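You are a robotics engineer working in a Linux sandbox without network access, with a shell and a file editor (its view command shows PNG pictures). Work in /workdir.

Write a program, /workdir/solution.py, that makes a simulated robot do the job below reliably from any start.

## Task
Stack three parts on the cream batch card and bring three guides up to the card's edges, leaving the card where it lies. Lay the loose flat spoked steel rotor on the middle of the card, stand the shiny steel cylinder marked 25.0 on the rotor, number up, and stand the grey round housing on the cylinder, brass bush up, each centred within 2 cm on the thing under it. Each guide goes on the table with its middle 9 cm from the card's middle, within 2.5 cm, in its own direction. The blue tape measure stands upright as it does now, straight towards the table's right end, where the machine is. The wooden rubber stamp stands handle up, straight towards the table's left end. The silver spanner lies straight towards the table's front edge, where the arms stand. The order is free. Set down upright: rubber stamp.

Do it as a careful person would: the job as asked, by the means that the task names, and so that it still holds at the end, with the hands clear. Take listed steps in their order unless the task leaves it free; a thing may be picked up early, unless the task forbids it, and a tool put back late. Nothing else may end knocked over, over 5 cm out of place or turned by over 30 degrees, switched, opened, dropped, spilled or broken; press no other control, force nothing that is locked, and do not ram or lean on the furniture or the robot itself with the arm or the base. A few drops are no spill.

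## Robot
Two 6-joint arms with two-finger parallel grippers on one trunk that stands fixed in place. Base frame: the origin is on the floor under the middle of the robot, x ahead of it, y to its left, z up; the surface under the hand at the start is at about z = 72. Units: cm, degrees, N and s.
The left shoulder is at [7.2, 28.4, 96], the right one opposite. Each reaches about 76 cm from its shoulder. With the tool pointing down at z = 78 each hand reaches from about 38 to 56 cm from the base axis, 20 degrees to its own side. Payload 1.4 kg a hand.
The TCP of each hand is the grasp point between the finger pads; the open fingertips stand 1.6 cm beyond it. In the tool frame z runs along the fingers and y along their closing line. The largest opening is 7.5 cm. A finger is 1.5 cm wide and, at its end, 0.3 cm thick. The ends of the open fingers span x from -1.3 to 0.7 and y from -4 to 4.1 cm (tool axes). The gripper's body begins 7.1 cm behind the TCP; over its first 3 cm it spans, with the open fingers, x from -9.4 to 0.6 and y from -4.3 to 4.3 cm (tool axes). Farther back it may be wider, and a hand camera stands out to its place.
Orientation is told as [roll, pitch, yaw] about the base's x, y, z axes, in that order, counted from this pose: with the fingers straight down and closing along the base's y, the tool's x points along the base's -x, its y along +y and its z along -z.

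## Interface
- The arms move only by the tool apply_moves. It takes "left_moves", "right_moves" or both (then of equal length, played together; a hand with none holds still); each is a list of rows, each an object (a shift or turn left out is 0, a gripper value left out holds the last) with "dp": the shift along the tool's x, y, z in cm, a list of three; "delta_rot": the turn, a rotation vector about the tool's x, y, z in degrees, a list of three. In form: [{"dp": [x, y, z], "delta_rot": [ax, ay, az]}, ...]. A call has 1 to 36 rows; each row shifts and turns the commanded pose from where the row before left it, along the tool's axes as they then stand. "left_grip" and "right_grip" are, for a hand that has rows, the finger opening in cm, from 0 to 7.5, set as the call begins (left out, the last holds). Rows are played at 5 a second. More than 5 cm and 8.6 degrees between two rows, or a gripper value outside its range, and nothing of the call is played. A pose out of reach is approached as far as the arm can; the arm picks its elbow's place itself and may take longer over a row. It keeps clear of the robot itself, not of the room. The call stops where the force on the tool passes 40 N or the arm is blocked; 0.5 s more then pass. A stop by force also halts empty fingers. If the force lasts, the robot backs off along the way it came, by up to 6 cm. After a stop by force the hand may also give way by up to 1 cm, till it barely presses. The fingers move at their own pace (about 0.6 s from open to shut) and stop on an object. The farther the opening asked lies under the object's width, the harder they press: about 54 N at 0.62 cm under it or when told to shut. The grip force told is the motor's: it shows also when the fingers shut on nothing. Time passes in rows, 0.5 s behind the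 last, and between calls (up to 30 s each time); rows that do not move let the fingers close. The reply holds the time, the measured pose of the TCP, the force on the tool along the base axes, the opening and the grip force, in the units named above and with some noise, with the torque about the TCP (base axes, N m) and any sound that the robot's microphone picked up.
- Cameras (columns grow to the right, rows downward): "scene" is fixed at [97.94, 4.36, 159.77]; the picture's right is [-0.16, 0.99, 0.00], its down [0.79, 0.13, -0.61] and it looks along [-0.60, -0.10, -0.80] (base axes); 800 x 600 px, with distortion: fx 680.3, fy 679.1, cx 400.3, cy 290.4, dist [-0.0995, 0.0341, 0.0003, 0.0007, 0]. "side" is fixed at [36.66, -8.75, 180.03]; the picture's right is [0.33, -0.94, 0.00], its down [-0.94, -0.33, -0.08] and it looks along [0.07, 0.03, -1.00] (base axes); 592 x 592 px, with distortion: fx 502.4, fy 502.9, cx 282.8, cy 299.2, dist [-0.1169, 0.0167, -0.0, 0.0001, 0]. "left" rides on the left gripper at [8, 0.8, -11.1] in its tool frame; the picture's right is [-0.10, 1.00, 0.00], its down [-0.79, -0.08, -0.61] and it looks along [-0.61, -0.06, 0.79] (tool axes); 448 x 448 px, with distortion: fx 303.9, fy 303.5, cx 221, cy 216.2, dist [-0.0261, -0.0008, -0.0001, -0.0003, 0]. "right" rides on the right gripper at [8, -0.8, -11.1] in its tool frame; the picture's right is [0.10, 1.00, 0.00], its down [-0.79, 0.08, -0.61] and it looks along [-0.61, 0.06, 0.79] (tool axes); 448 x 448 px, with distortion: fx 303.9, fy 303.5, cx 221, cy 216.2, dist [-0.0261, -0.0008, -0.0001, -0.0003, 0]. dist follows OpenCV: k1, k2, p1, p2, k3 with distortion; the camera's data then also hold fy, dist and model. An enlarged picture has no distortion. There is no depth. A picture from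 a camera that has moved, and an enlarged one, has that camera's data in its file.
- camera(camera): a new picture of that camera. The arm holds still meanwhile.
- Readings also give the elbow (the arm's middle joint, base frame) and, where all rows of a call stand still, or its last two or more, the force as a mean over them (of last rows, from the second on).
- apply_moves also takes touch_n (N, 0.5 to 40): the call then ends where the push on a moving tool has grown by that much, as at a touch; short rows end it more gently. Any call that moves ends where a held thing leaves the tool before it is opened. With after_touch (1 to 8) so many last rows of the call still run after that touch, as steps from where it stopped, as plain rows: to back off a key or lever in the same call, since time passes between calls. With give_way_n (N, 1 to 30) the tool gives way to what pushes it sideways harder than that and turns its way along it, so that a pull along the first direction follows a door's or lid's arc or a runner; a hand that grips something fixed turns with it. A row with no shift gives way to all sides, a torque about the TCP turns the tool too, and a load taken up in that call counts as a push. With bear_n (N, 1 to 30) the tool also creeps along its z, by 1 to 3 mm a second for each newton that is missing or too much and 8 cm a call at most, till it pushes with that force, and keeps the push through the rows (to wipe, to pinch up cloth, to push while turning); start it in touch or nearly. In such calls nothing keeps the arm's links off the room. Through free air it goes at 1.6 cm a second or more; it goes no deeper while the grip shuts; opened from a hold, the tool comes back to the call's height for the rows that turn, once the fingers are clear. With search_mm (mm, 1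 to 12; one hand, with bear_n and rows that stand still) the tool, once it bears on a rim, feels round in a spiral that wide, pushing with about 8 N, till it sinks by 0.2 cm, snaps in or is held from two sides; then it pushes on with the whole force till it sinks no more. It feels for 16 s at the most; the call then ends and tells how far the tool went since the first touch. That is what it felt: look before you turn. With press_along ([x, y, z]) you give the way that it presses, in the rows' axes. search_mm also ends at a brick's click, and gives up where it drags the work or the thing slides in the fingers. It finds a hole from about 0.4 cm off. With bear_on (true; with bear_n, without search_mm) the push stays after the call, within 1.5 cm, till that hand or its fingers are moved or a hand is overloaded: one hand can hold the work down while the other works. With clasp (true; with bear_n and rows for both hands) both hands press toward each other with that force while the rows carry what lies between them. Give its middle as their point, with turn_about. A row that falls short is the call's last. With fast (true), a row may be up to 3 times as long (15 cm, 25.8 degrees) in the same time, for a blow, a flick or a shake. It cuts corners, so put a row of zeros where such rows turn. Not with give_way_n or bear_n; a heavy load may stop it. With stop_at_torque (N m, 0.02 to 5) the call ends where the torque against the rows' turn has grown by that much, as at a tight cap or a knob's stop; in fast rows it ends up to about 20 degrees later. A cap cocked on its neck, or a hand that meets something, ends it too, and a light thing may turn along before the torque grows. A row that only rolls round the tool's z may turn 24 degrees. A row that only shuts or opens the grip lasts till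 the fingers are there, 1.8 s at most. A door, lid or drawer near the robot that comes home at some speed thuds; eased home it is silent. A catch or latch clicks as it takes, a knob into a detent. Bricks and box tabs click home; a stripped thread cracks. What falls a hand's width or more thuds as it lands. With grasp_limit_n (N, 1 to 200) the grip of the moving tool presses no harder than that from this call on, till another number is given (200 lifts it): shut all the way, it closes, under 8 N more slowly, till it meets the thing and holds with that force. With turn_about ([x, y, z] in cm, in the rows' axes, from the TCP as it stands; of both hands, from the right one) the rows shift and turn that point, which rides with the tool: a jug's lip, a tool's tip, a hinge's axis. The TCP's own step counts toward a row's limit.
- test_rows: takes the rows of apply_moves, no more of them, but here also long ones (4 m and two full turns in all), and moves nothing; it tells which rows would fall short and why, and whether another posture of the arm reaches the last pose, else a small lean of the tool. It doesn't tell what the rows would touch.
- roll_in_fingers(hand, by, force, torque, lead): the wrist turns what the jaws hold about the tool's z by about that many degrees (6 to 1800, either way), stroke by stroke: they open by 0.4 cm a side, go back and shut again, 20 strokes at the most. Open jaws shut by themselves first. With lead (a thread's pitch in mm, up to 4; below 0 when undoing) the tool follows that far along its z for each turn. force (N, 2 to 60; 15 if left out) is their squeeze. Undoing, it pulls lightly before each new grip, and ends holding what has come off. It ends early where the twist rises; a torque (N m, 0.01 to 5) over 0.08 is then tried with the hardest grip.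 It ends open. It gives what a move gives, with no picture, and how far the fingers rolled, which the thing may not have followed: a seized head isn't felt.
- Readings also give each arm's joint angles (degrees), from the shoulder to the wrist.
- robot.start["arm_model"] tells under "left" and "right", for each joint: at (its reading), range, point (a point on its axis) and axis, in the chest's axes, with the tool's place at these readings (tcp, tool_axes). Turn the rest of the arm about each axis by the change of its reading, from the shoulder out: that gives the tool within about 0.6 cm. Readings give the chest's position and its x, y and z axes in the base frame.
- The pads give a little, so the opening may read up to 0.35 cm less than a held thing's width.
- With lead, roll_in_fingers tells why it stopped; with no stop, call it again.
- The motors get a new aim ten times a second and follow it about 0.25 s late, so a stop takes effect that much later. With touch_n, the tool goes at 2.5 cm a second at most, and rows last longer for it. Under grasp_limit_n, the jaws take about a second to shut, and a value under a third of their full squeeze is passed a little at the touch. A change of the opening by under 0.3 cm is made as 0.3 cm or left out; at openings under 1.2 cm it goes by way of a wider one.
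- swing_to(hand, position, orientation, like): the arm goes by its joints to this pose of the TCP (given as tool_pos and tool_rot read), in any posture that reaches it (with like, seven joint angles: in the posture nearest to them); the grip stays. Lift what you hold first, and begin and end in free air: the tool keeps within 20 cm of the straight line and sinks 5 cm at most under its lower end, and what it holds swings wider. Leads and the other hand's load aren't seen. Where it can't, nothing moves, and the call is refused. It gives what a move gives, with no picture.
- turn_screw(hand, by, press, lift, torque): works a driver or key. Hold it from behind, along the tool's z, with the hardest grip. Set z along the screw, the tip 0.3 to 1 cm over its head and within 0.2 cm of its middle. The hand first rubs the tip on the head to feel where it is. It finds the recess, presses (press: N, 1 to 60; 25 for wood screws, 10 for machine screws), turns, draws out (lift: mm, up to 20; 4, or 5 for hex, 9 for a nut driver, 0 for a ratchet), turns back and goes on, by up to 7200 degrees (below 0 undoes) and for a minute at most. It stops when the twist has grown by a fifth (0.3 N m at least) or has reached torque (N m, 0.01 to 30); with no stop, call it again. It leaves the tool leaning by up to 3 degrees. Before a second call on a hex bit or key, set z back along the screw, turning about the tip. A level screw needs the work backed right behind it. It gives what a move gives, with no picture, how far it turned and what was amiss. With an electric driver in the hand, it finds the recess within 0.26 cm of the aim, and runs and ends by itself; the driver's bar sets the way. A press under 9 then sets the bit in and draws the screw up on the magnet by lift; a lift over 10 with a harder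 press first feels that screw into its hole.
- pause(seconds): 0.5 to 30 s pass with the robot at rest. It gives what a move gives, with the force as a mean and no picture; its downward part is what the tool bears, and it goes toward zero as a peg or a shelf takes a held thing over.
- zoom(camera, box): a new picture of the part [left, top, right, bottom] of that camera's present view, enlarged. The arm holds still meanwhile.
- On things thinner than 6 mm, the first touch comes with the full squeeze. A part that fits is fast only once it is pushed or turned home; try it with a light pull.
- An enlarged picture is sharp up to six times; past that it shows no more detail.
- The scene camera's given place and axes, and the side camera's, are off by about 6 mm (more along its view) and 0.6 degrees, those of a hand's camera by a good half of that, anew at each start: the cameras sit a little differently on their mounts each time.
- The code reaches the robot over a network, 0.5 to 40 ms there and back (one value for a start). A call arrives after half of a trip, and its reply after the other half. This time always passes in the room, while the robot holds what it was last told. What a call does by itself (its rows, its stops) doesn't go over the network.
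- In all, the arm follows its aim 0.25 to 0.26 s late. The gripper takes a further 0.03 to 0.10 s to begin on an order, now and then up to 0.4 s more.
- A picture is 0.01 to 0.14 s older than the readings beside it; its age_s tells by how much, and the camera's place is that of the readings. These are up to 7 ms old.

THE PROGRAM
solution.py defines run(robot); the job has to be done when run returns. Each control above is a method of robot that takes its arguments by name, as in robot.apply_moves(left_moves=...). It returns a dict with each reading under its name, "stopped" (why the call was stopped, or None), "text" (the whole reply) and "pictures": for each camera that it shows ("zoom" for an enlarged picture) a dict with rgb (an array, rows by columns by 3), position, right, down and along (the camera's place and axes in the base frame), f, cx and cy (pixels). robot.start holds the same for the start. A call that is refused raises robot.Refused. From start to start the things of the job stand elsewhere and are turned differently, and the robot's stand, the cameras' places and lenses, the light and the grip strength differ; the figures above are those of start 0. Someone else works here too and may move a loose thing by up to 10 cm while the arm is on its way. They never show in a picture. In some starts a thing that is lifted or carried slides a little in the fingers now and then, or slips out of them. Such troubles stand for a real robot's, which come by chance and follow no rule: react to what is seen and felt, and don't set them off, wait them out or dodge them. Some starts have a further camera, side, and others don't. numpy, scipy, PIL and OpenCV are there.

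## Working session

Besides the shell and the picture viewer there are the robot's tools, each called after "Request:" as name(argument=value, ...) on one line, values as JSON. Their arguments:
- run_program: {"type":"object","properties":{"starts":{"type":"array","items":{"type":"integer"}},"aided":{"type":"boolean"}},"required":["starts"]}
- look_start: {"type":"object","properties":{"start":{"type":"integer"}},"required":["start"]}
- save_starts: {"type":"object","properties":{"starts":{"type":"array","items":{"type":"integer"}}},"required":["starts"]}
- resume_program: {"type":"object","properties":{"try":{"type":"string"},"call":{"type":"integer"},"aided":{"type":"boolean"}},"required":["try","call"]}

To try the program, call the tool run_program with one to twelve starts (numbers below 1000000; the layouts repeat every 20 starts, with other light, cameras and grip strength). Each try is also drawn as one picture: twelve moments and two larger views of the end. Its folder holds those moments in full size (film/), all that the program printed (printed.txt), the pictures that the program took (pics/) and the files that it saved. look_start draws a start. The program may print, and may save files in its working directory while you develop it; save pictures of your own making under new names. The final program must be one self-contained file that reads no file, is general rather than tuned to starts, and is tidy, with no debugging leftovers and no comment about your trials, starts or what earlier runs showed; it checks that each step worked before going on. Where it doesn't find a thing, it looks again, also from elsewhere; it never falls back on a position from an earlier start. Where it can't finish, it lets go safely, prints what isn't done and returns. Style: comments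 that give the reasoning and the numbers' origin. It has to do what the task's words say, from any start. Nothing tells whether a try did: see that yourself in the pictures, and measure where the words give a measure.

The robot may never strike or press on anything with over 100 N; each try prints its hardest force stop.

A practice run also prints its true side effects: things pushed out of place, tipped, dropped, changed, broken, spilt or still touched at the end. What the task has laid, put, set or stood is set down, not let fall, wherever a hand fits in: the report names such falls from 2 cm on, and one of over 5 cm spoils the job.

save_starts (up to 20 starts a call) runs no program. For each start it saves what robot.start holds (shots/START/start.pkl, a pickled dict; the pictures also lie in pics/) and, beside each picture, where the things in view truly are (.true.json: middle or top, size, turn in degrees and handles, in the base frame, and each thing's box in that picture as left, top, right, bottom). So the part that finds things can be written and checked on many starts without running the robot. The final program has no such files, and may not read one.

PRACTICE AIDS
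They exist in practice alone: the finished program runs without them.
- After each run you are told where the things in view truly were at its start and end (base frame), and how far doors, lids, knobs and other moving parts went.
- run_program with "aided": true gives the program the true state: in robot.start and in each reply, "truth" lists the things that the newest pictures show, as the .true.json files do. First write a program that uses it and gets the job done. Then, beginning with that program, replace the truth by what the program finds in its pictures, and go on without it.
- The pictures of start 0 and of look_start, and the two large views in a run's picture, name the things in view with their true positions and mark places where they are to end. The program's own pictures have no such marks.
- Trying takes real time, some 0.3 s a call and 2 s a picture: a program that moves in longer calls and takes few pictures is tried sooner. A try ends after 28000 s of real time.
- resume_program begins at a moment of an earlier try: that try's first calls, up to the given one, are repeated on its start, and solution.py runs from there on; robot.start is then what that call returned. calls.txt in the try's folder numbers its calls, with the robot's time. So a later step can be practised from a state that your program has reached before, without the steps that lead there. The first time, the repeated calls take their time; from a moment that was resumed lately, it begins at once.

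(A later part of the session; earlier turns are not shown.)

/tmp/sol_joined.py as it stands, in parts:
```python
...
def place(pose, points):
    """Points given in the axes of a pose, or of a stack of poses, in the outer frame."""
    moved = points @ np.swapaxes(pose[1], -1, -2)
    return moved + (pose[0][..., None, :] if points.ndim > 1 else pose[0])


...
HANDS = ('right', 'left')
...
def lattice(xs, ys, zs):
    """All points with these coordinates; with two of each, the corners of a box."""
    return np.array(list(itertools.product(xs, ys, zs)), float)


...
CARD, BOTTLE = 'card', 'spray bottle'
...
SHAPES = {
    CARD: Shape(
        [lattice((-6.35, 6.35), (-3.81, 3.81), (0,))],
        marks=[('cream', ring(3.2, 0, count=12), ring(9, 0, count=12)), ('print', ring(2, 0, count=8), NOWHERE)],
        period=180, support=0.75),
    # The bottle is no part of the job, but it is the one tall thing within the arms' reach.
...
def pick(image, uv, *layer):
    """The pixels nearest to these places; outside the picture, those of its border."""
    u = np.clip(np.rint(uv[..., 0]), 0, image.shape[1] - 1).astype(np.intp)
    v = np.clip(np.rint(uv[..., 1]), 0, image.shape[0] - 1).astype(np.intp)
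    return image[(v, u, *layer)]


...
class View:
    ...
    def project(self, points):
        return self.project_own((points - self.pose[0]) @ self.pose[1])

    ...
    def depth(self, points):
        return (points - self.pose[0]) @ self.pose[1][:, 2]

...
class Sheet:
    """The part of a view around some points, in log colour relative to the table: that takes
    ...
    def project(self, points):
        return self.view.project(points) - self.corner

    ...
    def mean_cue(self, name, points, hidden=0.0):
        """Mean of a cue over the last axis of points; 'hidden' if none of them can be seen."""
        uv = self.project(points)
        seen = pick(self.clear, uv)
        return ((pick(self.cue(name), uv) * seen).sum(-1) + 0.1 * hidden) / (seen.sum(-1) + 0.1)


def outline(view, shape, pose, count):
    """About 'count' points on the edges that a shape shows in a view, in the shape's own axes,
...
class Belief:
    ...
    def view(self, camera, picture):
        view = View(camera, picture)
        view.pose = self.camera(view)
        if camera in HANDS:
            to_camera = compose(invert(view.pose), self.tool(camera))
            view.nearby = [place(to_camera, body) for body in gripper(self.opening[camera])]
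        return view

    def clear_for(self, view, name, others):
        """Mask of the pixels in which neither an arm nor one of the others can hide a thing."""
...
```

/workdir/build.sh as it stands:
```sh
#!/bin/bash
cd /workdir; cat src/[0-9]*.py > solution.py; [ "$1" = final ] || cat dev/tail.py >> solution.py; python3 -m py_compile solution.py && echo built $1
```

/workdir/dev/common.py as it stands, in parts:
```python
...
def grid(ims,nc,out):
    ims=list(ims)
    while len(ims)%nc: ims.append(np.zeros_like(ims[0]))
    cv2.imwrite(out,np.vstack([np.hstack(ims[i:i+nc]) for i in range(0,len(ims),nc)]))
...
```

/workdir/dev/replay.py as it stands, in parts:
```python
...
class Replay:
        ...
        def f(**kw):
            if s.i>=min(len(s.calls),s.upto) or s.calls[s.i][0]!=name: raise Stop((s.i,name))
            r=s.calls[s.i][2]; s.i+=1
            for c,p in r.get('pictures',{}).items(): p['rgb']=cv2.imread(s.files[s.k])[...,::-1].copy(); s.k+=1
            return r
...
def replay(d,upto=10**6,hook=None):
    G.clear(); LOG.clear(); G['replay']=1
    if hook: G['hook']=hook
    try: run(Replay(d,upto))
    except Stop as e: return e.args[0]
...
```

```bash
cd /workdir && cat dev/tail.py dev/common.py dev/t_why.py dev/t_find.py dev/replay.py dev/sub.py
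```

```text
# ======== DEV ONLY ========
import pickle, time, traceback
TN={CARD:'batch card',ROTOR:'rotor',CYLINDER:'setting master',HOUSING:'tall housing',TAPE:'tape measure',STAMP:'rubber stamp',SPANNER:'spanner',BOTTLE:'machine cleaner bottle'}
LOG=[]; G={}
def log(*a): LOG.append('%3d %6.1f '%(len(G['rec'].calls),G['rec'].last['time'])+' '.join(str(x) for x in a))
def f2(v,n=2): return '['+' '.join('%.*f'%(n,x) for x in np.ravel(v))+']'
class Rec:
    def __init__(s,robot):
        s.robot,s.start,s.Refused,s.calls,s.truth,s.last=robot,robot.start,robot.Refused,[],{},robot.start
        s.note(robot.start)
    def note(s,r):
        new={}
        for t in r.get('truth') or []:
            if 'centre' in t and (t['name'] not in new or t['centre'][0]<new[t['name']]['centre'][0]): new[t['name']]=t
        for n,k in TN.items():
            if k in new and not (n==ROTOR and new[k]['centre'][0]>73):
                o=s.truth.get(n); s.truth[n]=new[k]
                if o and 'job' in G:
                    d=np.subtract(new[k]['centre'],o['centre']); th=G['job'].belief.things.get(n)
                    if (np.abs(d).max()>.25 or abs(new[k]['tilt']-o['tilt'])>3) and not (th and th.hand): log('TRUE MOVE',n,f2(d,1),'yaw',o['yaw'],new[k]['yaw'],'tilt',new[k]['tilt'])
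    def __getattr__(s,name):
        def f(**kw):
            r=getattr(s.robot,name)(**kw); s.last=r if 'time' in r else s.last
            s.calls.append((name,kw,{k:(v if k!='pictures' else {c:{a:b for a,b in p.items() if a!='rgb'} for c,p in v.items()}) for k,v in r.items()}))
            s.note(r)
            if name=='camera' and kw['camera'] in HANDS:
                h=kw['camera']; m=compose(invert(read_pose(s.start,h)),View(h,s.start['pictures'][h]).told)
                d=difference(compose(View(h,r['pictures'][h]).told,invert(m)),read_pose(s.last,h))
                if np.abs(d[:3]).max()>.15: log('CREEP',f2(d))
            if name=='apply_moves':
                h='left' if 'left_moves' in kw else 'right'
                log('  mv',h[0],len(kw[h+'_moves']),f2(r[h+'_tool_pos']),f2(r[h+'_tool_rot'],0),'F',f2(r[h+'_force'],0),'o',r[h+'_opening'],r[h+'_finger_force'],r['stopped'] or '', r['text'].split('time:')[0].strip()[:150])
            return r
        return f
def terr(B,n):
    t=G['rec'].truth.get(n)
    if not t or n not in B.things: return ''
    p,R=B.pose(n); c=place((p,R),SHAPES[n].middle*[0,0,1]); s='err'+f2(c-t['centre'])
    if SHAPES[n].period==180: s+=' y%.0f'%wrap(yaw_of(R)-t['yaw'],180)
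    tl=np.degrees(np.arccos(np.clip(R[2,2],-1,1)))
    if tl>1.5 or t['tilt']>1: s+=' tilt %.0f/%s'%(tl,t['tilt'])
    return s
_fit=fit
def fit(view,shape,guess,spread,*a,**k):
    f=_fit(view,shape,guess,spread,*a,**k); G['fit']=(f,guess,spread); return f
_see=Belief.see
def see(B,view,name,*a,**k):
    G['fit']=None; r=_see(B,view,name,*a,**k)
    if G['fit']:
        f,g,sp=G['fit']; log('    see',view.camera,name[:7],r,'s%.2f m%.2f'%(f.support,f.marks),'d'+f2(f.pose[0]-g[0]),'sd%.2f'%np.sqrt(np.diag(sp)[:3].max()),terr(B,name))
        if 'hook' in G: G['hook'](B,view,name,r,f,g)
    return r
Belief.see=see
def _wrapm(cls,m,fmt=None):
    o=getattr(cls,m)
    def w(s,*a,**k):
        log(m,*(fmt(s,*a,**k) if fmt else [x for x in a if isinstance(x,(str,float,int,set,list))]))
        try: return o(s,*a,**k)
        except Setback as e:
            if not getattr(e,'l',0): log('SETBACK',e); e.l=1
            raise
    setattr(cls,m,w)
for _m in ('put_down','unload','find_missing','let_go'): _wrapm(Job,_m)
_wrapm(Arm,'touch_down')
_mv=Arm.move
def _move(s,way,*a,**k):
    _mv(s,way,*a,**k); LOG[-1]+=' miss'+f2(s.belief.tool(s.hand)[0]-way[-1][0])
Arm.move=_move
_wrapm(Job,'pick_up',lambda s,n,sp,pl:[n,sp and f2(sp.p),pl.hand,'h%.0f t%.0f c%.1f'%(pl.heading,pl.tilt,pl.cost)])
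_wrapm(Belief,'hold',lambda s,n,h:[n,terr(s,n)]); _wrapm(Belief,'forget')
def run(robot):
    G['rec']=rec=Rec(robot); t0=time.process_time()
    try:
        G['job']=J=Job(rec); J.run()
    except Exception:
        log(traceback.format_exc()); print(traceback.format_exc()[-700:])
    for k in J.belief.index:
        if k not in SHAPES: log(k,f2(J.belief.error(k)))
    T=rec.truth
    if CARD in T:
        def off(n):
            g=np.array(T[UNDER.get(n,CARD)]['centre'])+BESIDE.get(n,[0])[0]
            return '%s %.1f%s'%(n[:3],np.hypot(*(T[n]['centre']-g)[:2]),' tilt%s'%T[n]['tilt'] if T[n]['tilt']>2 else '')
        print('true:',', '.join(off(n) for n in STACK+GUIDES if n in T))
    print('calls %d, time %.0f, cpu %.0f'%(len(rec.calls),rec.last['time'],time.process_time()-t0))
    if not G.get('replay'):
        open('log.txt','w').write('\n'.join(LOG)+'\n')
        pickle.dump((robot.start,rec.calls),open('rec.pkl','wb'))
import pickle, os, sys, time
_src=''.join(open('/workdir/src/'+f).read() for f in sorted(os.listdir('/workdir/src')) if f[0].isdigit())
open('/tmp/sol_joined.py','w').write(_src)
exec(compile(_src,'/tmp/sol_joined.py','exec'))
TN={CARD:'batch card',ROTOR:'rotor',CYLINDER:'setting master',HOUSING:'tall housing',TAPE:'tape measure',STAMP:'rubber stamp',SPANNER:'spanner',BOTTLE:'machine cleaner bottle'}
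def load(s): return pickle.load(open(f'/workdir/data/{s}.pkl','rb'))
def true_pose(T,n):
    t=T[TN[n]]; R=turn(Z,t['yaw']+(180 if n==BOTTLE else 0)); return np.array([*t['centre'][:2],72.])-(.8*R[:,0] if n==BOTTLE else 0),R
def draw(view,shape,pose,size=300,text='',room=None):
    pts,_=outline(view,shape,pose,150); uv=view.project(place(pose,pts)); c=(uv.min(0)+uv.max(0))/2; r=np.ptp(uv,axis=0).max()*.62+4
    k=size/(2*r); A=np.array([[k,0,size/2-k*c[0]],[0,k,size/2-k*c[1]]])
    im=cv2.warpAffine(np.clip(view.rgb[...,::-1],0,255).astype(np.uint8),A,(size,size),flags=cv2.INTER_CUBIC)
    for p in uv: cv2.circle(im,tuple(np.rint((A@[*p,1])*16).astype(int)),12,(0,0,255),-1,cv2.LINE_AA,4)
    cv2.putText(im,text,(2,12),0,.42,(0,255,255),1); return im
def grid(ims,nc,out):
    ims=list(ims)
    while len(ims)%nc: ims.append(np.zeros_like(ims[0]))
    cv2.imwrite(out,np.vstack([np.hstack(ims[i:i+nc]) for i in range(0,len(ims),nc)]))
STARTS=sorted(int(f[:-4]) for f in os.listdir('/workdir/data') if f[0].isdigit())
from replay import *
def first_view(d,cam='scene'):
    R=Replay(d); tiles=[]; T={}
    for n,kw,r in R.calls[:40]:
        for t in r.get('truth') or []:
            if 'centre' in t and t['centre'][0]<73: T.setdefault(t['name'],t)
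    for n,kw,r in R.calls:
        r=getattr(R,n)()
        if n=='zoom' and kw['camera']==cam: tiles.append(r['pictures']['zoom'])
        elif tiles: break
        elif n=='apply_moves': last=r
    B=Belief(); B.read(last); return B,B.view(cam,stitch(tiles)),T
def why(B,v,T,names):
    ims=[]
    for n in SHAPES:
        if n not in names: B.discover(v,n)
    errs=[B.pose(n)[0]-true_pose(T,n)[0] for n in B.things if TN[n] in T]; e=np.median(errs,0)*[1,1,0]; v.pose=B.camera(v)
    for n in names:
        p,R=true_pose(T,n); sh=SHAPES[n]; clear=v.clear()
        f=common._fit(v,sh,(p+e,R),np.diag([.6,.6,.15,1,1,3])**2,clear)
        x0,x1,y0,y1=WORK_AREA; room=lattice(np.arange(x0-6,x1+7,3),np.arange(y0-6,y1+7,3),(TABLE,TABLE+sh.height)); room=room[pick(clear,v.project(room))]
        S=Sheet(v,room,np.percentile(v.depth(room),35),clear); L=likely_places(S,sh,TABLE); dist=[np.linalg.norm(q-f.pose[0]) for q,_ in L]
        print(n,'s%.2f m%.2f'%(f.support,f.marks),f.good,[(m[0],round(float(S.mean_cue(m[0],place(f.pose,m[1]))),2),round(float(S.mean_cue(m[0],place(f.pose,m[2]))),2)) for m in sh.marks],'likely',len(L),'nearest',(int(np.argmin(dist)),round(min(dist),1)) if L else None)
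        ims.append(draw(v,sh,f.pose,330,n)); c=S.cue(sh.marks[0][0]); ims.append(cv2.resize(np.uint8(np.dstack([c]*3)*255),(500,330)))
    cv2.imwrite('/tmp/o.png',np.vstack([np.hstack(ims[i:i+2]) for i in range(0,len(ims),2)]))
if __name__=='__main__':
    G['rec']=type('R',(),dict(calls=[],last={'time':0},truth={}))
    why(*first_view(sys.argv[1],sys.argv[2]),sys.argv[3:])
# the first wide view(s) of every recorded start: what does discover make of them?
from t_why import *
G['rec']=type('R',(),dict(calls=[],last={'time':0},truth={}))
def views(cam):
    for s in STARTS:
        d=load(s)
        if cam+'_tiles' in d:
            B=Belief(); B.read(d['r']); yield str(s),B,B.view(cam,stitch(d[cam+'_tiles'])),d['T']
    seen=set()
    for d in sorted(glob.glob('../runs/*/rec.pkl')):
        d=d[:-8]; s=d.split('start')[-1]
        if s in seen: continue
        st,c=pickle.load(open(d+'/rec.pkl','rb'))
        if 'truth' in st and len(c)>15 and any(k[0]=='zoom' and k[1]['camera']==cam for k in c[:10]): seen.add(s); yield (d[8:],*first_view(d,cam))
cam,k,m=sys.argv[1],int(sys.argv[2]),int(sys.argv[3]); only=sys.argv[4:]
for i,(s,B,v,T) in enumerate(views(cam)):
    if i%m!=k or only and s not in only: continue
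    out=[]
    for n in SHAPES: B.discover(v,n)
    E={n:B.pose(n)[0]-true_pose(T,n)[0] for n in B.things if TN[n] in T}; e=np.median(list(E.values()),0) if E else 0
    for n in SHAPES:
        if n not in B.things: out.append('MISS '+n)
        elif n in E and np.linalg.norm(E[n]-e)>1.3: out.append('OFF %s %.1f'%(n,np.linalg.norm(E[n]-e)))
    print(s,*out,end='; ',flush=True)
import common,glob
exec(open('/workdir/dev/tail.py').read(),common.__dict__)
from common import *
class Stop(BaseException): pass
class Replay:
    """gives back the recorded replies, whatever is asked, as long as the kind of call agrees"""
    class Refused(Exception): pass
    def __init__(s,d,upto=10**6):
        s.start,s.calls=pickle.load(open(d+'/rec.pkl','rb')); s.i=0; s.upto=upto
        s.files=[f for f in sorted(glob.glob(d+'/pics/*.png'),key=lambda f:int(os.path.basename(f).split('_')[0])) if not os.path.basename(f).startswith('000')]; s.k=0
    def __getattr__(s,name):
        def f(**kw):
            if s.i>=min(len(s.calls),s.upto) or s.calls[s.i][0]!=name: raise Stop((s.i,name))
            r=s.calls[s.i][2]; s.i+=1
            for c,p in r.get('pictures',{}).items(): p['rgb']=cv2.imread(s.files[s.k])[...,::-1].copy(); s.k+=1
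            return r
        return f
def replay(d,upto=10**6,hook=None):
    G.clear(); LOG.clear(); G['replay']=1
    if hook: G['hook']=hook
    try: run(Replay(d,upto))
    except Stop as e: return e.args[0]
def picture(d,call):
    R=Replay(d); 
    for i in range(call): r=getattr(R,R.calls[i][0])()
    return r
def sub(p,*pairs):
    s=open(p).read()
    for a,b in zip(pairs[::2],pairs[1::2]):
        assert a in s,(p,a); s=s.replace(a,b)
    open(p,'w').write(s)
```

```bash
cd /workdir && ./build.sh && ls runs
```

```text
built
002_start0
003_start3
004_start1
004_start12
004_start2
004_start5
005_start20
005_start21
005_start22
005_start23
005_start24
005_start25
005_start26
005_start27
005_start28
005_start29
006_start30
006_start31
006_start32
006_start33
006_start35
006_start36
006_start38
006_start39
007_start1
008_start1
009_start1
010_start0
010_start11
010_start2
010_start3
011_start25
011_start5
```

Request:
run_program(starts=[44,45,46], aided=true)

```text
start 44: the program ran to its end; ended at 321 s after 187 calls; force stops 0; side effects: none; picture: runs/012_start44/film.png
truly, at the start (base frame, cm): rotor middle [34.8, -26.7, 72.6], turned 179.0 degrees; batch card middle [59.3, -22.0, 72.0], turned -90.0 degrees; setting master middle [42.2, -3.7, 73.2], turned -110.0 degrees; tall housing middle [55.0, -36.1, 73.5], turned -90.0 degrees; tape measure middle [48.3, -30.9, 75.3], turned 0.0 degrees; stores table top [47.0, 0.0, 72.0], turned -90.0 degrees; rubber stamp middle [33.7, 10.9, 75.9], turned 0.0 degrees; spanner middle [28.9, -1.7, 72.4], turned -90.0 degrees; brass bush middle [55.0, -36.1, 74.3], turned -90.0 degrees; parts scale tare button middle [34.4, 36.4, 73.9], slid to -0.0 (shut 0.0, open 0.2); machine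 cleaner bottle middle [61.0, 23.8, 83.2], turned -150.0 degrees; machine cleaner bottle trigger middle [63.7, 25.4, 90.0], turned to -0.0 degrees (shut 0.0, open 20.0)
truly, at the end (base frame, cm): rotor middle [59.0, -21.8, 72.6], turned -173.0 degrees; batch card middle [59.3, -22.0, 72.0], turned -90.0 degrees; setting master middle [58.9, -21.9, 74.5], turned -136.0 degrees; tall housing middle [58.7, -22.1, 77.2], turned -57.0 degrees; tape measure middle [58.9, -31.0, 75.3], turned 0.0 degrees; stores table top [47.0, 0.0, 72.0], turned -90.0 degrees; rubber stamp middle [58.6, -13.6, 75.9], turned -2.0 degrees; spanner middle [50.5, -22.4, 72.4], turned -91.0 degrees; parts scale tare button middle [34.4, 36.4, 73.9], slid to -0.0 (shut 0.0, open 0.2); parts scale middle [43.0, 41.9, 72.9], turned -90.0 degrees; brass bush middle [58.7, -22.1, 78.0], turned -57.0 degrees
truly, parts that move: parts scale tare button slides from 0 (shut) to 2 (open) mm: -0 at the start, -0 to -0 on the way, -0 at the end; machine cleaner bottle trigger turns from 0 (shut) to 20 (open) degrees: -0 at the start, -0 to -0 on the way, -0 at the end
All six things are in place.
true: rot 0.4, cyl 0.1, hou 0.3, tap 0.4, rub 0.9, spa 0.4
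calls 187, time 320, cpu 47

start 45: the program ran to its end; ended at 345 s after 205 calls; force stops 0; side effects: none; picture: runs/012_start45/film.png
truly, at the start (base frame, cm): rotor middle [36.0, -15.2, 72.6], turned -38.0 degrees; batch card middle [58.2, -10.7, 72.0], turned -90.0 degrees; setting master middle [41.8, 2.5, 73.2], turned 74.0 degrees; tall housing middle [55.1, -25.0, 73.5], turned -90.0 degrees; tape measure middle [41.0, -39.3, 75.3], turned 0.0 degrees; stores table top [52.0, 0.0, 72.0], turned -90.0 degrees; rubber stamp middle [52.2, 13.6, 75.9], turned 0.0 degrees; spanner middle [33.8, 8.2, 72.4], turned -90.0 degrees; brass bush middle [55.1, -25.0, 74.3], turned -90.0 degrees
truly, at the end (base frame, cm): rotor middle [58.0, -10.7, 72.6], turned -41.0 degrees; batch card middle [58.2, -10.7, 72.0], turned -90.0 degrees; setting master middle [58.1, -10.6, 74.5], turned 49.0 degrees; tall housing middle [57.7, -10.7, 77.2], turned -76.0 degrees; tape measure middle [57.9, -19.6, 75.3], turned 0.0 degrees; stores table top [52.0, 0.0, 72.0], turned -90.0 degrees; rubber stamp middle [57.6, -1.6, 75.9], turned 0.0 degrees; spanner middle [49.2, -10.8, 72.4], turned -89.0 degrees; parts scale tare button middle [34.5, 47.5, 73.9], slid to -0.0 (shut 0.0, open 0.2); parts scale middle [43.1, 53.0, 72.9], turned -90.0 degrees; machine cleaner bottle middle [61.1, 35.0, 83.2], turned -150.0 degrees
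truly, parts that move: parts scale tare button slides from 0 (shut) to 2 (open) mm: -0 at the start, -0 to -0 on the way, -0 at the end; machine cleaner bottle trigger turns from 0 (shut) to 20 (open) degrees: -0 at the start, -0 to -0 on the way, -0 at the end
All six things are in place.
true: rot 0.2, cyl 0.1, hou 0.4, tap 0.3, rub 0.6, spa 0.1
calls 205, time 344, cpu 59

start 46: the program ran to its end; ended at 317 s after 183 calls; force stops 0; side effects: none; picture: runs/012_start46/film.png
truly, at the start (base frame, cm): rotor middle [33.8, -8.1, 72.6], turned -93.0 degrees; batch card middle [44.1, 3.6, 72.0], turned -90.0 degrees; setting master middle [33.9, 14.5, 73.2], turned 160.0 degrees; tall housing middle [50.0, -28.9, 73.5], turned -90.0 degrees; tape measure middle [41.1, -35.0, 75.3], turned 0.0 degrees; stores table top [42.0, 5.0, 72.0], turned -90.0 degrees; rubber stamp middle [31.4, 27.0, 75.9], turned 0.0 degrees; spanner middle [25.7, 8.2, 72.4], turned -90.0 degrees; brass bush middle [50.0, -28.9, 74.3], turned -90.0 degrees; machine cleaner bottle middle [56.0, 31.1, 83.2], turned -150.0 degrees; machine cleaner bottle trigger middle [58.7, 32.6, 90.0], turned to -0.0 degrees (shut 0.0, open 20.0); parts scale tare button middle [29.4, 43.6, 73.9], slid to -0.0 (shut 0.0, open 0.2)
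truly, at the end (base frame, cm): rotor middle [43.7, 4.0, 72.6], turned -74.0 degrees; batch card middle [44.1, 3.6, 72.0], turned -90.0 degrees; setting master middle [43.9, 3.8, 74.5], turned 155.0 degrees; tall housing middle [43.8, 3.9, 77.2], turned -46.0 degrees; tape measure middle [44.0, -5.3, 75.3], turned 0.0 degrees; stores table top [42.0, 5.0, 72.0], turned -90.0 degrees; rubber stamp middle [44.0, 12.5, 75.9], turned 0.0 degrees; spanner middle [35.1, 3.2, 72.4], turned -89.0 degrees; parts scale tare button middle [29.4, 43.6, 73.9], slid to -0.0 (shut 0.0, open 0.2); parts scale middle [38.0, 49.1, 72.9], turned -90.0 degrees; machine cleaner bottle trigger middle [58.7, 32.6, 90.0], turned to -0.0 degrees (shut 0.0, open 20.0); machine cleaner bottle middle [56.0, 31.1, 83.2], turned -150.0 degrees
truly, parts that move: machine cleaner bottle trigger turns from 0 (shut) to 20 (open) degrees: -0 at the start, -0 to -0 on the way, -0 at the end; parts scale tare button slides from 0 (shut) to 2 (open) mm: -0 at the start, -0 to -0 on the way, -0 at the end
All six things are in place.
true: rot 0.6, cyl 0.3, hou 0.1, tap 0.1, rub 0.1, spa 0.4
calls 183, time 316, cpu 55
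```

```bash
cd /workdir && grep -h -E "SETBACK|TRUE MOVE|CREEP|forget|False" runs/012_*/log.txt | cut -c1-150 | head -50; echo; grep -v "see " runs/012_start44/log.txt | cut -c1-140 | head -70
```

```text
 22   52.3     see right card False s0.84 m0.09 d[0.46 -0.34 0.54] sd0.59 err[0.05 -0.15 -0.00] y0
 25   55.0     see right card False s0.80 m0.09 d[0.71 -0.50 0.12] sd0.58 err[0.07 -0.14 -0.00] y0
 28   57.8     see right card False s0.51 m0.60 d[0.67 0.91 0.33] sd0.58 err[0.07 -0.13 -0.00] y0
179  312.0 TRUE MOVE spanner [0.0 0.0 -0.7] yaw -89.0 -91.0 tilt 1
 11    7.0 forget spray bottle
 37   66.3     see right card False s0.89 m0.09 d[-0.04 -0.32 0.42] sd0.53 err[0.55 -0.07 0.01] y0
 40   69.0     see right card False s0.85 m0.01 d[0.06 -0.27 0.40] sd0.52 err[0.53 -0.06 0.01] y0
 43   71.6     see right card False s0.77 m0.02 d[0.31 -0.30 0.05] sd0.52 err[0.52 -0.05 0.01] y0
197  336.4 TRUE MOVE spanner [0.1 0.0 -0.1] yaw -89.0 -89.0 tilt 1
146  254.8 TRUE MOVE rubber stamp [-0.1 0.0 -0.2] yaw -1.0 0.0 tilt 0
162  287.8 TRUE MOVE spanner [-0.3 0.0 0.0] yaw -90.0 -90.0 tilt 1
170  298.8 CREEP [-0.15 -0.06 -0.05 -0.22 0.11 0.07]
175  307.5 TRUE MOVE spanner [0.0 0.0 -0.1] yaw -89.0 -89.0 tilt 1

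  0    0.0 find_missing
  1    2.6   mv r 9 [23.91 -34.96 98.00] [0 -15 -12] F [2 -0 1] o 7.5 0.0   miss[-0.09 0.04 -0.00]
  2    7.0   mv l 19 [21.13 42.96 97.61] [0 -15 40] F [1 -1 0] o 7.5 0.1   miss[0.13 -0.04 -0.39]
  8    7.0 pick_up rotor None right h38 t15 c0.4
  9   32.7   mv r 12 [30.87 -28.66 82.00] [0 -15 37] F [1 -0 1] o 7.5 0.1   miss[-0.04 -0.01 -0.18]
 12   37.6   mv r 13 [33.67 -26.35 75.92] [2 -14 -1] F [0 -1 2] o 7.5 0.1   miss[-0.04 0.02 0.04]
 14   40.4   mv r 10 [34.65 -26.68 73.54] [1 -14 -1] F [-3 1 2] o 7.5 0.0   miss[0.06 -0.05 -0.03]
 15   40.4 touch_down
 16   42.2   mv r 5 [34.61 -26.65 73.53] [1 -14 -1] F [-0 0 6] o 7.49 0.1  
 17   43.7   mv r 5 [34.72 -26.59 73.58] [2 -14 -1] F [-0 0 0] o 7.5 0.0  
 18   45.2   mv r 4 [34.79 -26.62 73.62] [1 -14 -1] F [1 1 0] o 5.24 57.2  
 18   45.2 hold rotor err[0.23 -0.31 -0.01]
 19   47.6   mv r 9 [34.69 -26.71 75.46] [1 -14 -1] F [-0 1 -4] o 5.24 56.5   miss[-0.12 -0.10 -0.17]
 19   47.6 put_down rotor
 21   52.3   mv r 19 [58.67 -22.10 74.99] [2 -15 8] F [-9 -0 -0] o 5.24 56.8   miss[-0.17 0.01 -0.19]
 24   55.0   mv r 8 [58.86 -22.10 74.40] [2 -14 8] F [-3 -1 0] o 5.24 56.9   miss[0.02 0.01 -0.11]
 27   57.8   mv r 8 [58.85 -22.07 73.82] [2 -15 8] F [7 1 -2] o 5.24 57.2   miss[0.07 0.04 0.11]
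 30   60.4   mv r 8 [58.98 -22.00 73.73] [2 -15 8] F [1 0 1] o 5.24 56.9   miss[0.17 0.11 0.45]
 31   62.6   mv r 8 [59.09 -22.07 73.82] [2 -16 8] F [7 2 -0] o 5.24 56.8   miss[0.37 0.09 0.77]
 32   64.8   mv r 8 [59.01 -22.10 73.71] [2 -16 8] F [1 1 3] o 5.24 57.5   miss[0.43 0.08 0.93]
 32   64.8 let_go right
 32   64.8 touch_down
 33   66.3   mv r 5 [58.98 -22.07 73.68] [2 -16 8] F [-6 0 4] o 5.24 56.6  
 34   67.8   mv r 5 [58.97 -22.10 73.83] [2 -15 8] F [-0 1 -1] o 5.24 57.6  
 35   69.4   mv r 4 [59.16 -22.07 73.79] [2 -16 8] F [7 1 -0] o 7.05 0.1  
 36   72.4   mv r 12 [57.93 -22.31 77.56] [2 -15 7] F [8 2 -1] o 7.05 0.2   miss[-0.09 -0.06 -0.39]
 37   72.4 pick_up cylinder None right h38 t20 c0.2
 38   76.3   mv r 14 [39.71 -6.19 83.05] [2 -19 36] F [3 2 -1] o 7.5 0.0   miss[0.26 0.01 -0.02]
 41   79.4   mv r 8 [41.06 -5.06 77.38] [2 -19 36] F [-3 -3 0] o 6.99 0.1   miss[0.12 -0.17 -0.04]
 43   82.3   mv r 11 [42.16 -4.15 74.14] [2 -19 36] F [-4 -4 2] o 6.99 0.1   miss[0.16 -0.21 -0.01]
 45   84.7   mv r 8 [41.98 -4.20 73.84] [2 -19 36] F [0 -1 2] o 6.99 0.1   miss[0.08 -0.23 0.05]
 46   86.8   mv r 8 [42.09 -4.05 73.84] [2 -19 36] F [-2 -4 2] o 6.99 0.1   miss[0.22 -0.19 0.07]
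 47   89.0   mv r 8 [41.98 -4.09 73.82] [2 -19 36] F [4 1 -1] o 6.99 0.0   miss[0.21 -0.27 0.08]
 48   90.6   mv r 5 [42.09 -4.22 73.85] [2 -19 36] F [-2 -1 -0] o 6.99 0.0  
 49   92.1   mv r 4 [42.07 -4.20 73.85] [2 -19 36] F [-3 -1 -0] o 4.73 57.1  
 49   92.1 hold cylinder err[0.19 0.19 -0.05]
 50   94.5   mv r 9 [41.95 -4.20 75.56] [2 -19 36] F [0 -0 -6] o 4.73 57.1   miss[-0.13 -0.01 -0.29]
 50   94.5 put_down cylinder
 52   99.0   mv r 18 [58.58 -22.15 76.86] [2 -20 8] F [-8 0 -3] o 4.71 56.6   miss[-0.19 -0.10 -0.05]
 54  101.6   mv r 8 [58.74 -22.10 76.36] [2 -19 8] F [-8 -0 -2] o 4.71 56.3   miss[-0.22 0.01 -0.12]
 56  104.2   mv r 8 [58.59 -22.17 75.31] [2 -19 7] F [-4 0 -2] o 4.71 56.5   miss[-0.36 -0.08 -0.38]
 57  106.3   mv r 8 [59.34 -21.90 75.96] [2 -20 8] F [-0 -0 -4] o 4.71 56.3   miss[0.20 0.16 0.09]
 58  108.5   mv r 8 [58.81 -22.20 75.58] [2 -19 8] F [5 0 -6] o 4.71 56.3   miss[-0.13 -0.04 -0.15]
 60  111.0   mv r 8 [58.87 -22.04 75.27] [2 -19 8] F [-3 -1 -1] o 4.71 56.2   miss[-0.15 0.06 -0.08]
 61  113.2   mv r 8 [59.19 -22.20 75.53] [2 -20 7] F [-2 -0 -4] o 4.71 56.7   miss[0.09 -0.07 0.15]
 62  115.3   mv r 8 [59.08 -21.92 75.57] [2 -20 8] F [12 1 -5] o 4.71 56.4   miss[0.07 0.16 0.29]
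 62  115.3 let_go right rotor
 62  115.3 touch_down
 63  116.9   mv r 5 [58.76 -22.12 75.17] [2 -19 8] F [-2 -1 2] o 4.71 56.1  
 64  118.4   mv r 5 [58.76 -22.21 75.15] [2 -19 8] F [1 1 4] o 4.71 56.2  
 65  120.0   mv r 5 [58.78 -22.24 75.24] [2 -18 8] F [3 2 -1] o 4.71 56.1  
 66  121.3   mv r 4 [58.79 -22.25 75.27] [2 -18 8] F [-4 -1 -1] o 6.42 0.2  
 67  124.5   mv r 13 [57.18 -22.50 80.19] [2 -18 8] F [6 2 -0] o 6.42 0.1   miss[0.11 0.04 -0.13]
 68  124.5 pick_up housing None right h-22 t20 c0.5
 69  127.6   mv r 10 [51.73 -34.99 83.56] [1 -19 -23] F [7 -1 -1] o 7.5 0.1   miss[0.20 -0.16 -0.04]
 72  130.8   mv r 8 [53.43 -35.69 77.89] [1 -19 -23] F [-7 1 1] o 6.99 0.0   miss[-0.03 0.01 0.03]
 74  133.9   mv r 12 [54.89 -36.31 74.22] [1 -19 -23] F [-6 1 2] o 6.99 0.0   miss[0.06 -0.10 0.08]
 76  136.2   mv r 8 [54.90 -36.19 73.68] [1 -19 -23] F [1 -0 2] o 6.99 0.1   miss[0.06 0.01 -0.11]
 77  137.8   mv r 5 [55.25 -36.28 74.03] [1 -19 -23] F [-0 2 -1] o 6.99 0.1  
 78  139.3   mv r 4 [55.27 -36.30 74.05] [1 -19 -23] F [-1 0 1] o 4.35 57.0  
 78  139.3 hold housing err[0.41 -0.01 -0.05]
 79  141.7   mv r 9 [55.29 -36.31 75.82] [1 -19 -23] F [-1 0 -3] o 4.35 57.9   miss[0.01 -0.02 -0.23]
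 79  141.7 put_down housing
 81  145.6   mv r 15 [59.09 -22.50 79.64] [2 -21 9] F [-8 -1 -0] o 4.31 57.2   miss[0.06 -0.28 -0.03]
 83  148.6   mv r 10 [59.47 -22.18 80.21] [2 -14 9] F [-0 -1 0] o 4.31 57.1   miss[0.13 -0.19 0.06]
 85  151.2   mv r 8 [59.53 -22.08 79.76] [2 -14 9] F [12 0 -1] o 4.31 57.1   miss[0.26 -0.16 0.27]
 86  153.4   mv r 8 [59.16 -22.06 79.23] [2 -14 9] F [3 -0 -2] o 4.31 56.6   miss[0.02 -0.21 -0.12]
 87  155.6   mv r 8 [59.34 -21.93 79.46] [2 -13 9] F [-4 -1 -0] o 4.31 57.1   miss[0.15 -0.13 -0.01]
 89  158.0   mv r 8 [59.51 -21.92 79.21] [2 -13 9] F [1 -1 -1] o 4.31 57.0   miss[0.24 0.01 0.08]
 90  160.2   mv r 8 [59.47 -22.00 79.24] [2 -14 9] F [6 1 -0] o 4.31 57.4   miss[0.32 -0.05 0.17]
```

View /workdir/runs/012_start44/film.png

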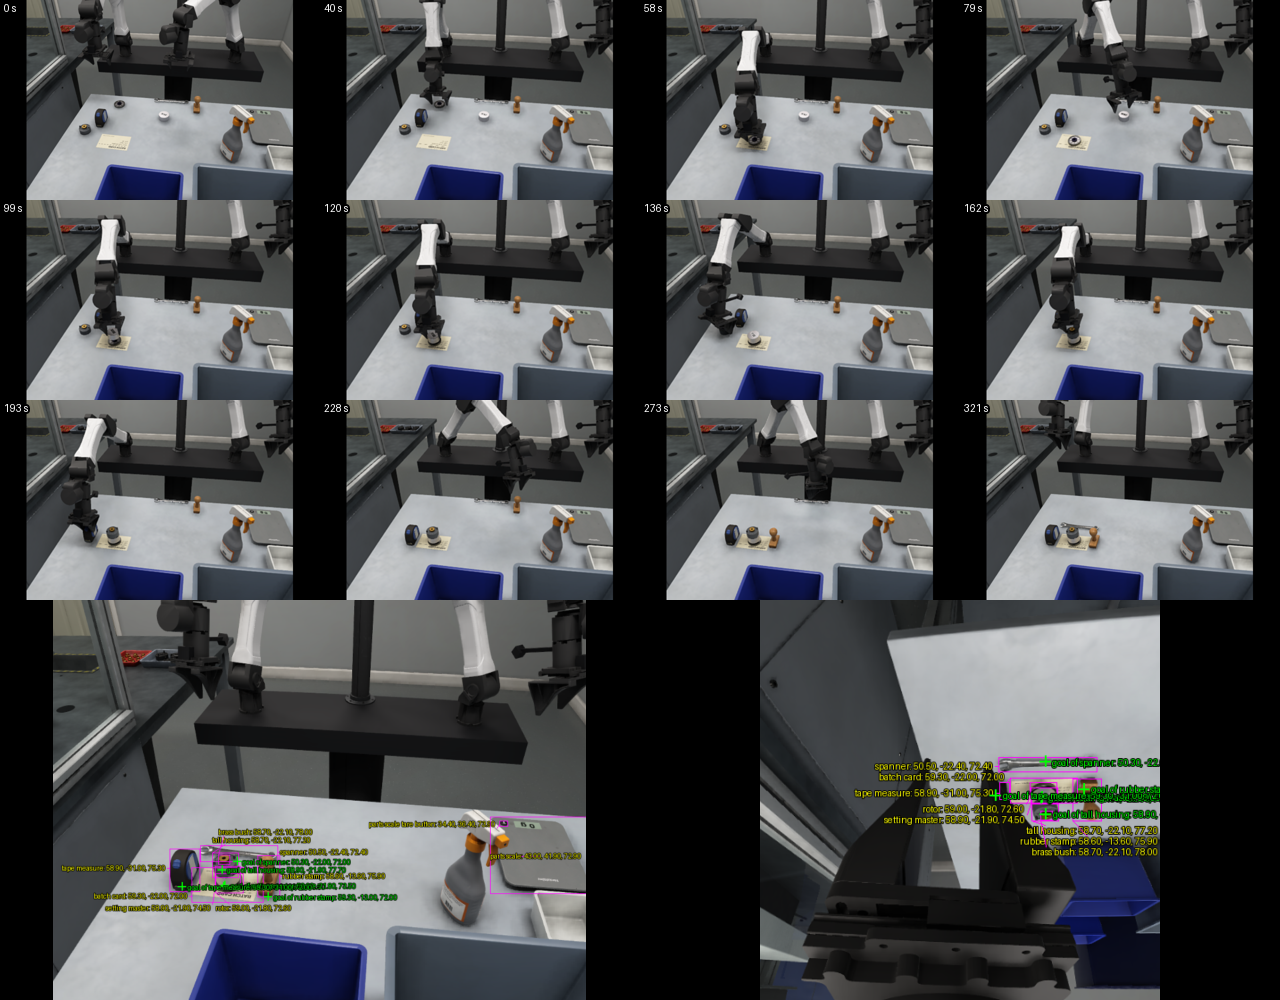

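```bash
cd /workdir && awk '$1>=160 && $1<=182' runs/012_start44/log.txt | cut -c1-140 | grep -v -E "see (right|scene) (tape|rubber|housing|cylind|rotor)"; cd dev; cat > t_card.py <<'E'
from replay import *
ims=[]
def hook(B,view,name,r,f,g):
    if name==CARD and view.camera in HANDS and r is False and len(ims)<6:
        sh=SHAPES[CARD]; clear=B.clear_for(view,name,B.things)
        room=place(g,sh.box); room=np.vstack([room+d for d in 4.3*lattice(*[(-1,1)]*3)])
        S=Sheet(view,room,view.depth(g[0]),clear)
        print([(m[0],round(float(S.mean_cue(m[0],place(f.pose,m[1]))),2),round(float(S.mean_cue(m[0],place(f.pose,m[2]))),2),pick(S.clear,S.project(place(f.pose,m[1]))).sum()) for m in sh.marks], pick(S.log,S.project(place(f.pose,sh.marks[0][1])))[pick(S.clear,S.project(place(f.pose,sh.marks[0][1])))].mean(0))
        im=np.uint8(view.rgb[...,::-1]).copy(); im[~clear]//=2
        for p in view.project(place(f.pose,outline(view,sh,f.pose,150)[0])): cv2.circle(im,tuple(int(x) for x in p),1,(0,0,255),-1)
        ims.append(im)
for d,n in (('../runs/012_start44',29),('../runs/012_start45',44)): replay(d,n,hook)
grid(ims,3,'/tmp/o.png')
E
OMP_NUM_THREADS=1 python3 t_card.py
```

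```text
160  277.8     see right spanner True s0.69 m0.85 d[-0.01 0.01 -0.02] sd0.17 err[0.04 0.27 0.05] y0
161  280.2   mv r 8 [28.97 -1.91 73.69] [1 -11 89] F [-1 -2 2] o 3.59 0.2   miss[0.28 -0.07 0.09]
162  282.3   mv r 8 [28.69 -2.02 73.63] [2 -10 89] F [-1 -2 2] o 3.59 0.0   miss[0.14 -0.21 0.07]
162  282.3 touch_down
163  283.9   mv r 5 [28.80 -2.13 73.62] [2 -10 89] F [-0 2 3] o 3.59 0.1  
164  285.4   mv r 5 [28.85 -2.18 73.75] [2 -10 89] F [2 3 -1] o 3.59 0.0  
165  287.4   mv r 4 [28.85 -2.18 73.73] [2 -10 89] F [0 0 1] o 1.23 56.8  
165  287.4 hold spanner err[-0.06 0.27 0.05] y-1
166  289.8   mv r 9 [28.83 -2.48 75.64] [2 -10 89] F [-1 0 -3] o 1.23 57.3   miss[-0.02 -0.31 -0.10]
166  289.8 put_down spanner
167  289.8     see right spanner True s0.65 m0.82 d[0.01 -0.63 -0.24] sd0.41 err[0.18 -0.40 -0.21] y-1 tilt 4/1
168  294.9   mv r 20 [50.11 -21.99 75.94] [-7 -6 90] F [-4 0 0] o 1.23 57.2   miss[-0.02 -0.02 -0.11]
169  294.9     see right spanner True s0.76 m0.78 d[0.08 0.61 -0.18] sd0.55 err[0.29 0.08 -0.46] y-1 tilt 8/10
169  294.9     see right card True s0.93 m0.70 d[-0.00 0.04 0.00] sd0.14 err[0.43 -0.09 0.03] y0
170  297.7   mv r 8 [50.04 -22.53 75.39] [-7 -5 90] F [-2 0 1] o 1.23 57.8   miss[-0.03 -0.06 -0.04]
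171  297.7     see right spanner True s0.67 m0.76 d[0.03 0.03 -0.05] sd0.29 err[0.35 0.08 -0.46] y-1 tilt 8/10
171  297.7     see right card True s0.93 m0.70 d[-0.03 -0.03 0.02] sd0.11 err[0.44 -0.09 0.03] y0
172  300.3   mv r 8 [50.13 -22.57 74.79] [-7 -4 90] F [-1 0 1] o 1.23 56.7   miss[0.09 -0.07 0.12]
173  300.3     see right spanner True s0.78 m0.78 d[0.03 0.03 -0.03] sd0.22 err[0.38 0.18 -0.48] y0 tilt 8/11
173  300.3     see right card True s0.95 m0.70 d[-0.02 0.04 0.02] sd0.10 err[0.44 -0.08 0.03] y0
174  303.0   mv r 8 [50.15 -22.48 74.52] [-7 -4 90] F [-2 -1 2] o 1.23 57.0   miss[0.14 -0.00 0.21]
175  305.2   mv r 8 [50.17 -22.43 74.50] [-7 -4 90] F [2 0 0] o 1.23 57.2   miss[0.24 0.05 0.29]
176  307.3   mv r 8 [50.19 -22.55 74.28] [-8 -5 90] F [2 2 1] o 1.23 56.8   miss[0.34 -0.05 0.16]
176  307.3 let_go right
176  307.3 touch_down
177  308.9   mv r 5 [50.17 -22.60 74.23] [-8 -5 90] F [-1 0 2] o 1.23 56.8  
178  310.4   mv r 5 [50.20 -22.67 74.27] [-7 -5 90] F [-2 1 -2] o 1.23 56.9  
179  312.0 TRUE MOVE spanner [0.0 0.0 -0.7] yaw -89.0 -91.0 tilt 1
179  312.0   mv r 4 [50.27 -22.65 74.27] [-8 -5 90] F [2 1 -1] o 2.94 0.0  
180  314.7   mv r 11 [49.77 -23.06 78.05] [-7 -5 90] F [3 1 -2] o 2.94 0.1   miss[0.07 -0.14 -0.12]
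181  314.7     see right spanner True s0.83 m0.77 d[-0.07 -0.20 -0.06] sd0.65 err[0.36 0.05 0.05] y-0
181  314.7     see right card True s0.93 m0.69 d[-0.00 0.03 0.02] sd0.12 err[0.45 -0.06 0.04] y0
182  319.7   mv r 19 [24.12 -34.86 97.93] [1 -14 -12] F [0 0 -2] o 2.94 0.1   miss[0.25 -0.16 -0.02]
[('cream', 0.08, 0.0, np.int64(5)), ('print', 0.0, 0.0, np.int64(0))] [-0.4505332 -0.5274786 -0.71322  ]
[('cream', 0.08, 0.0, np.int64(5)), ('print', 0.0, 0.0, np.int64(0))] [-0.43666512 -0.523887   -0.70961964]
[('cream', 0.58, 0.0, np.int64(3)), ('print', 0.0, 0.0, np.int64(0))] [-0.24504459 -0.32504615 -0.49438143]
[('cream', 0.08, 0.0, np.int64(7)), ('print', 0.97, 0.0, np.int64(3))] [-0.379877   -0.45317966 -0.63315165]
[('cream', 0.0, 0.0, np.int64(7)), ('print', 0.0, 0.0, np.int64(0))] [-0.44345862 -0.5225027  -0.70276606]
[('cream', 0.01, 0.0, np.int64(5)), ('print', 0.0, 0.0, np.int64(0))] [-0.43519944 -0.5249818  -0.71060497]
```

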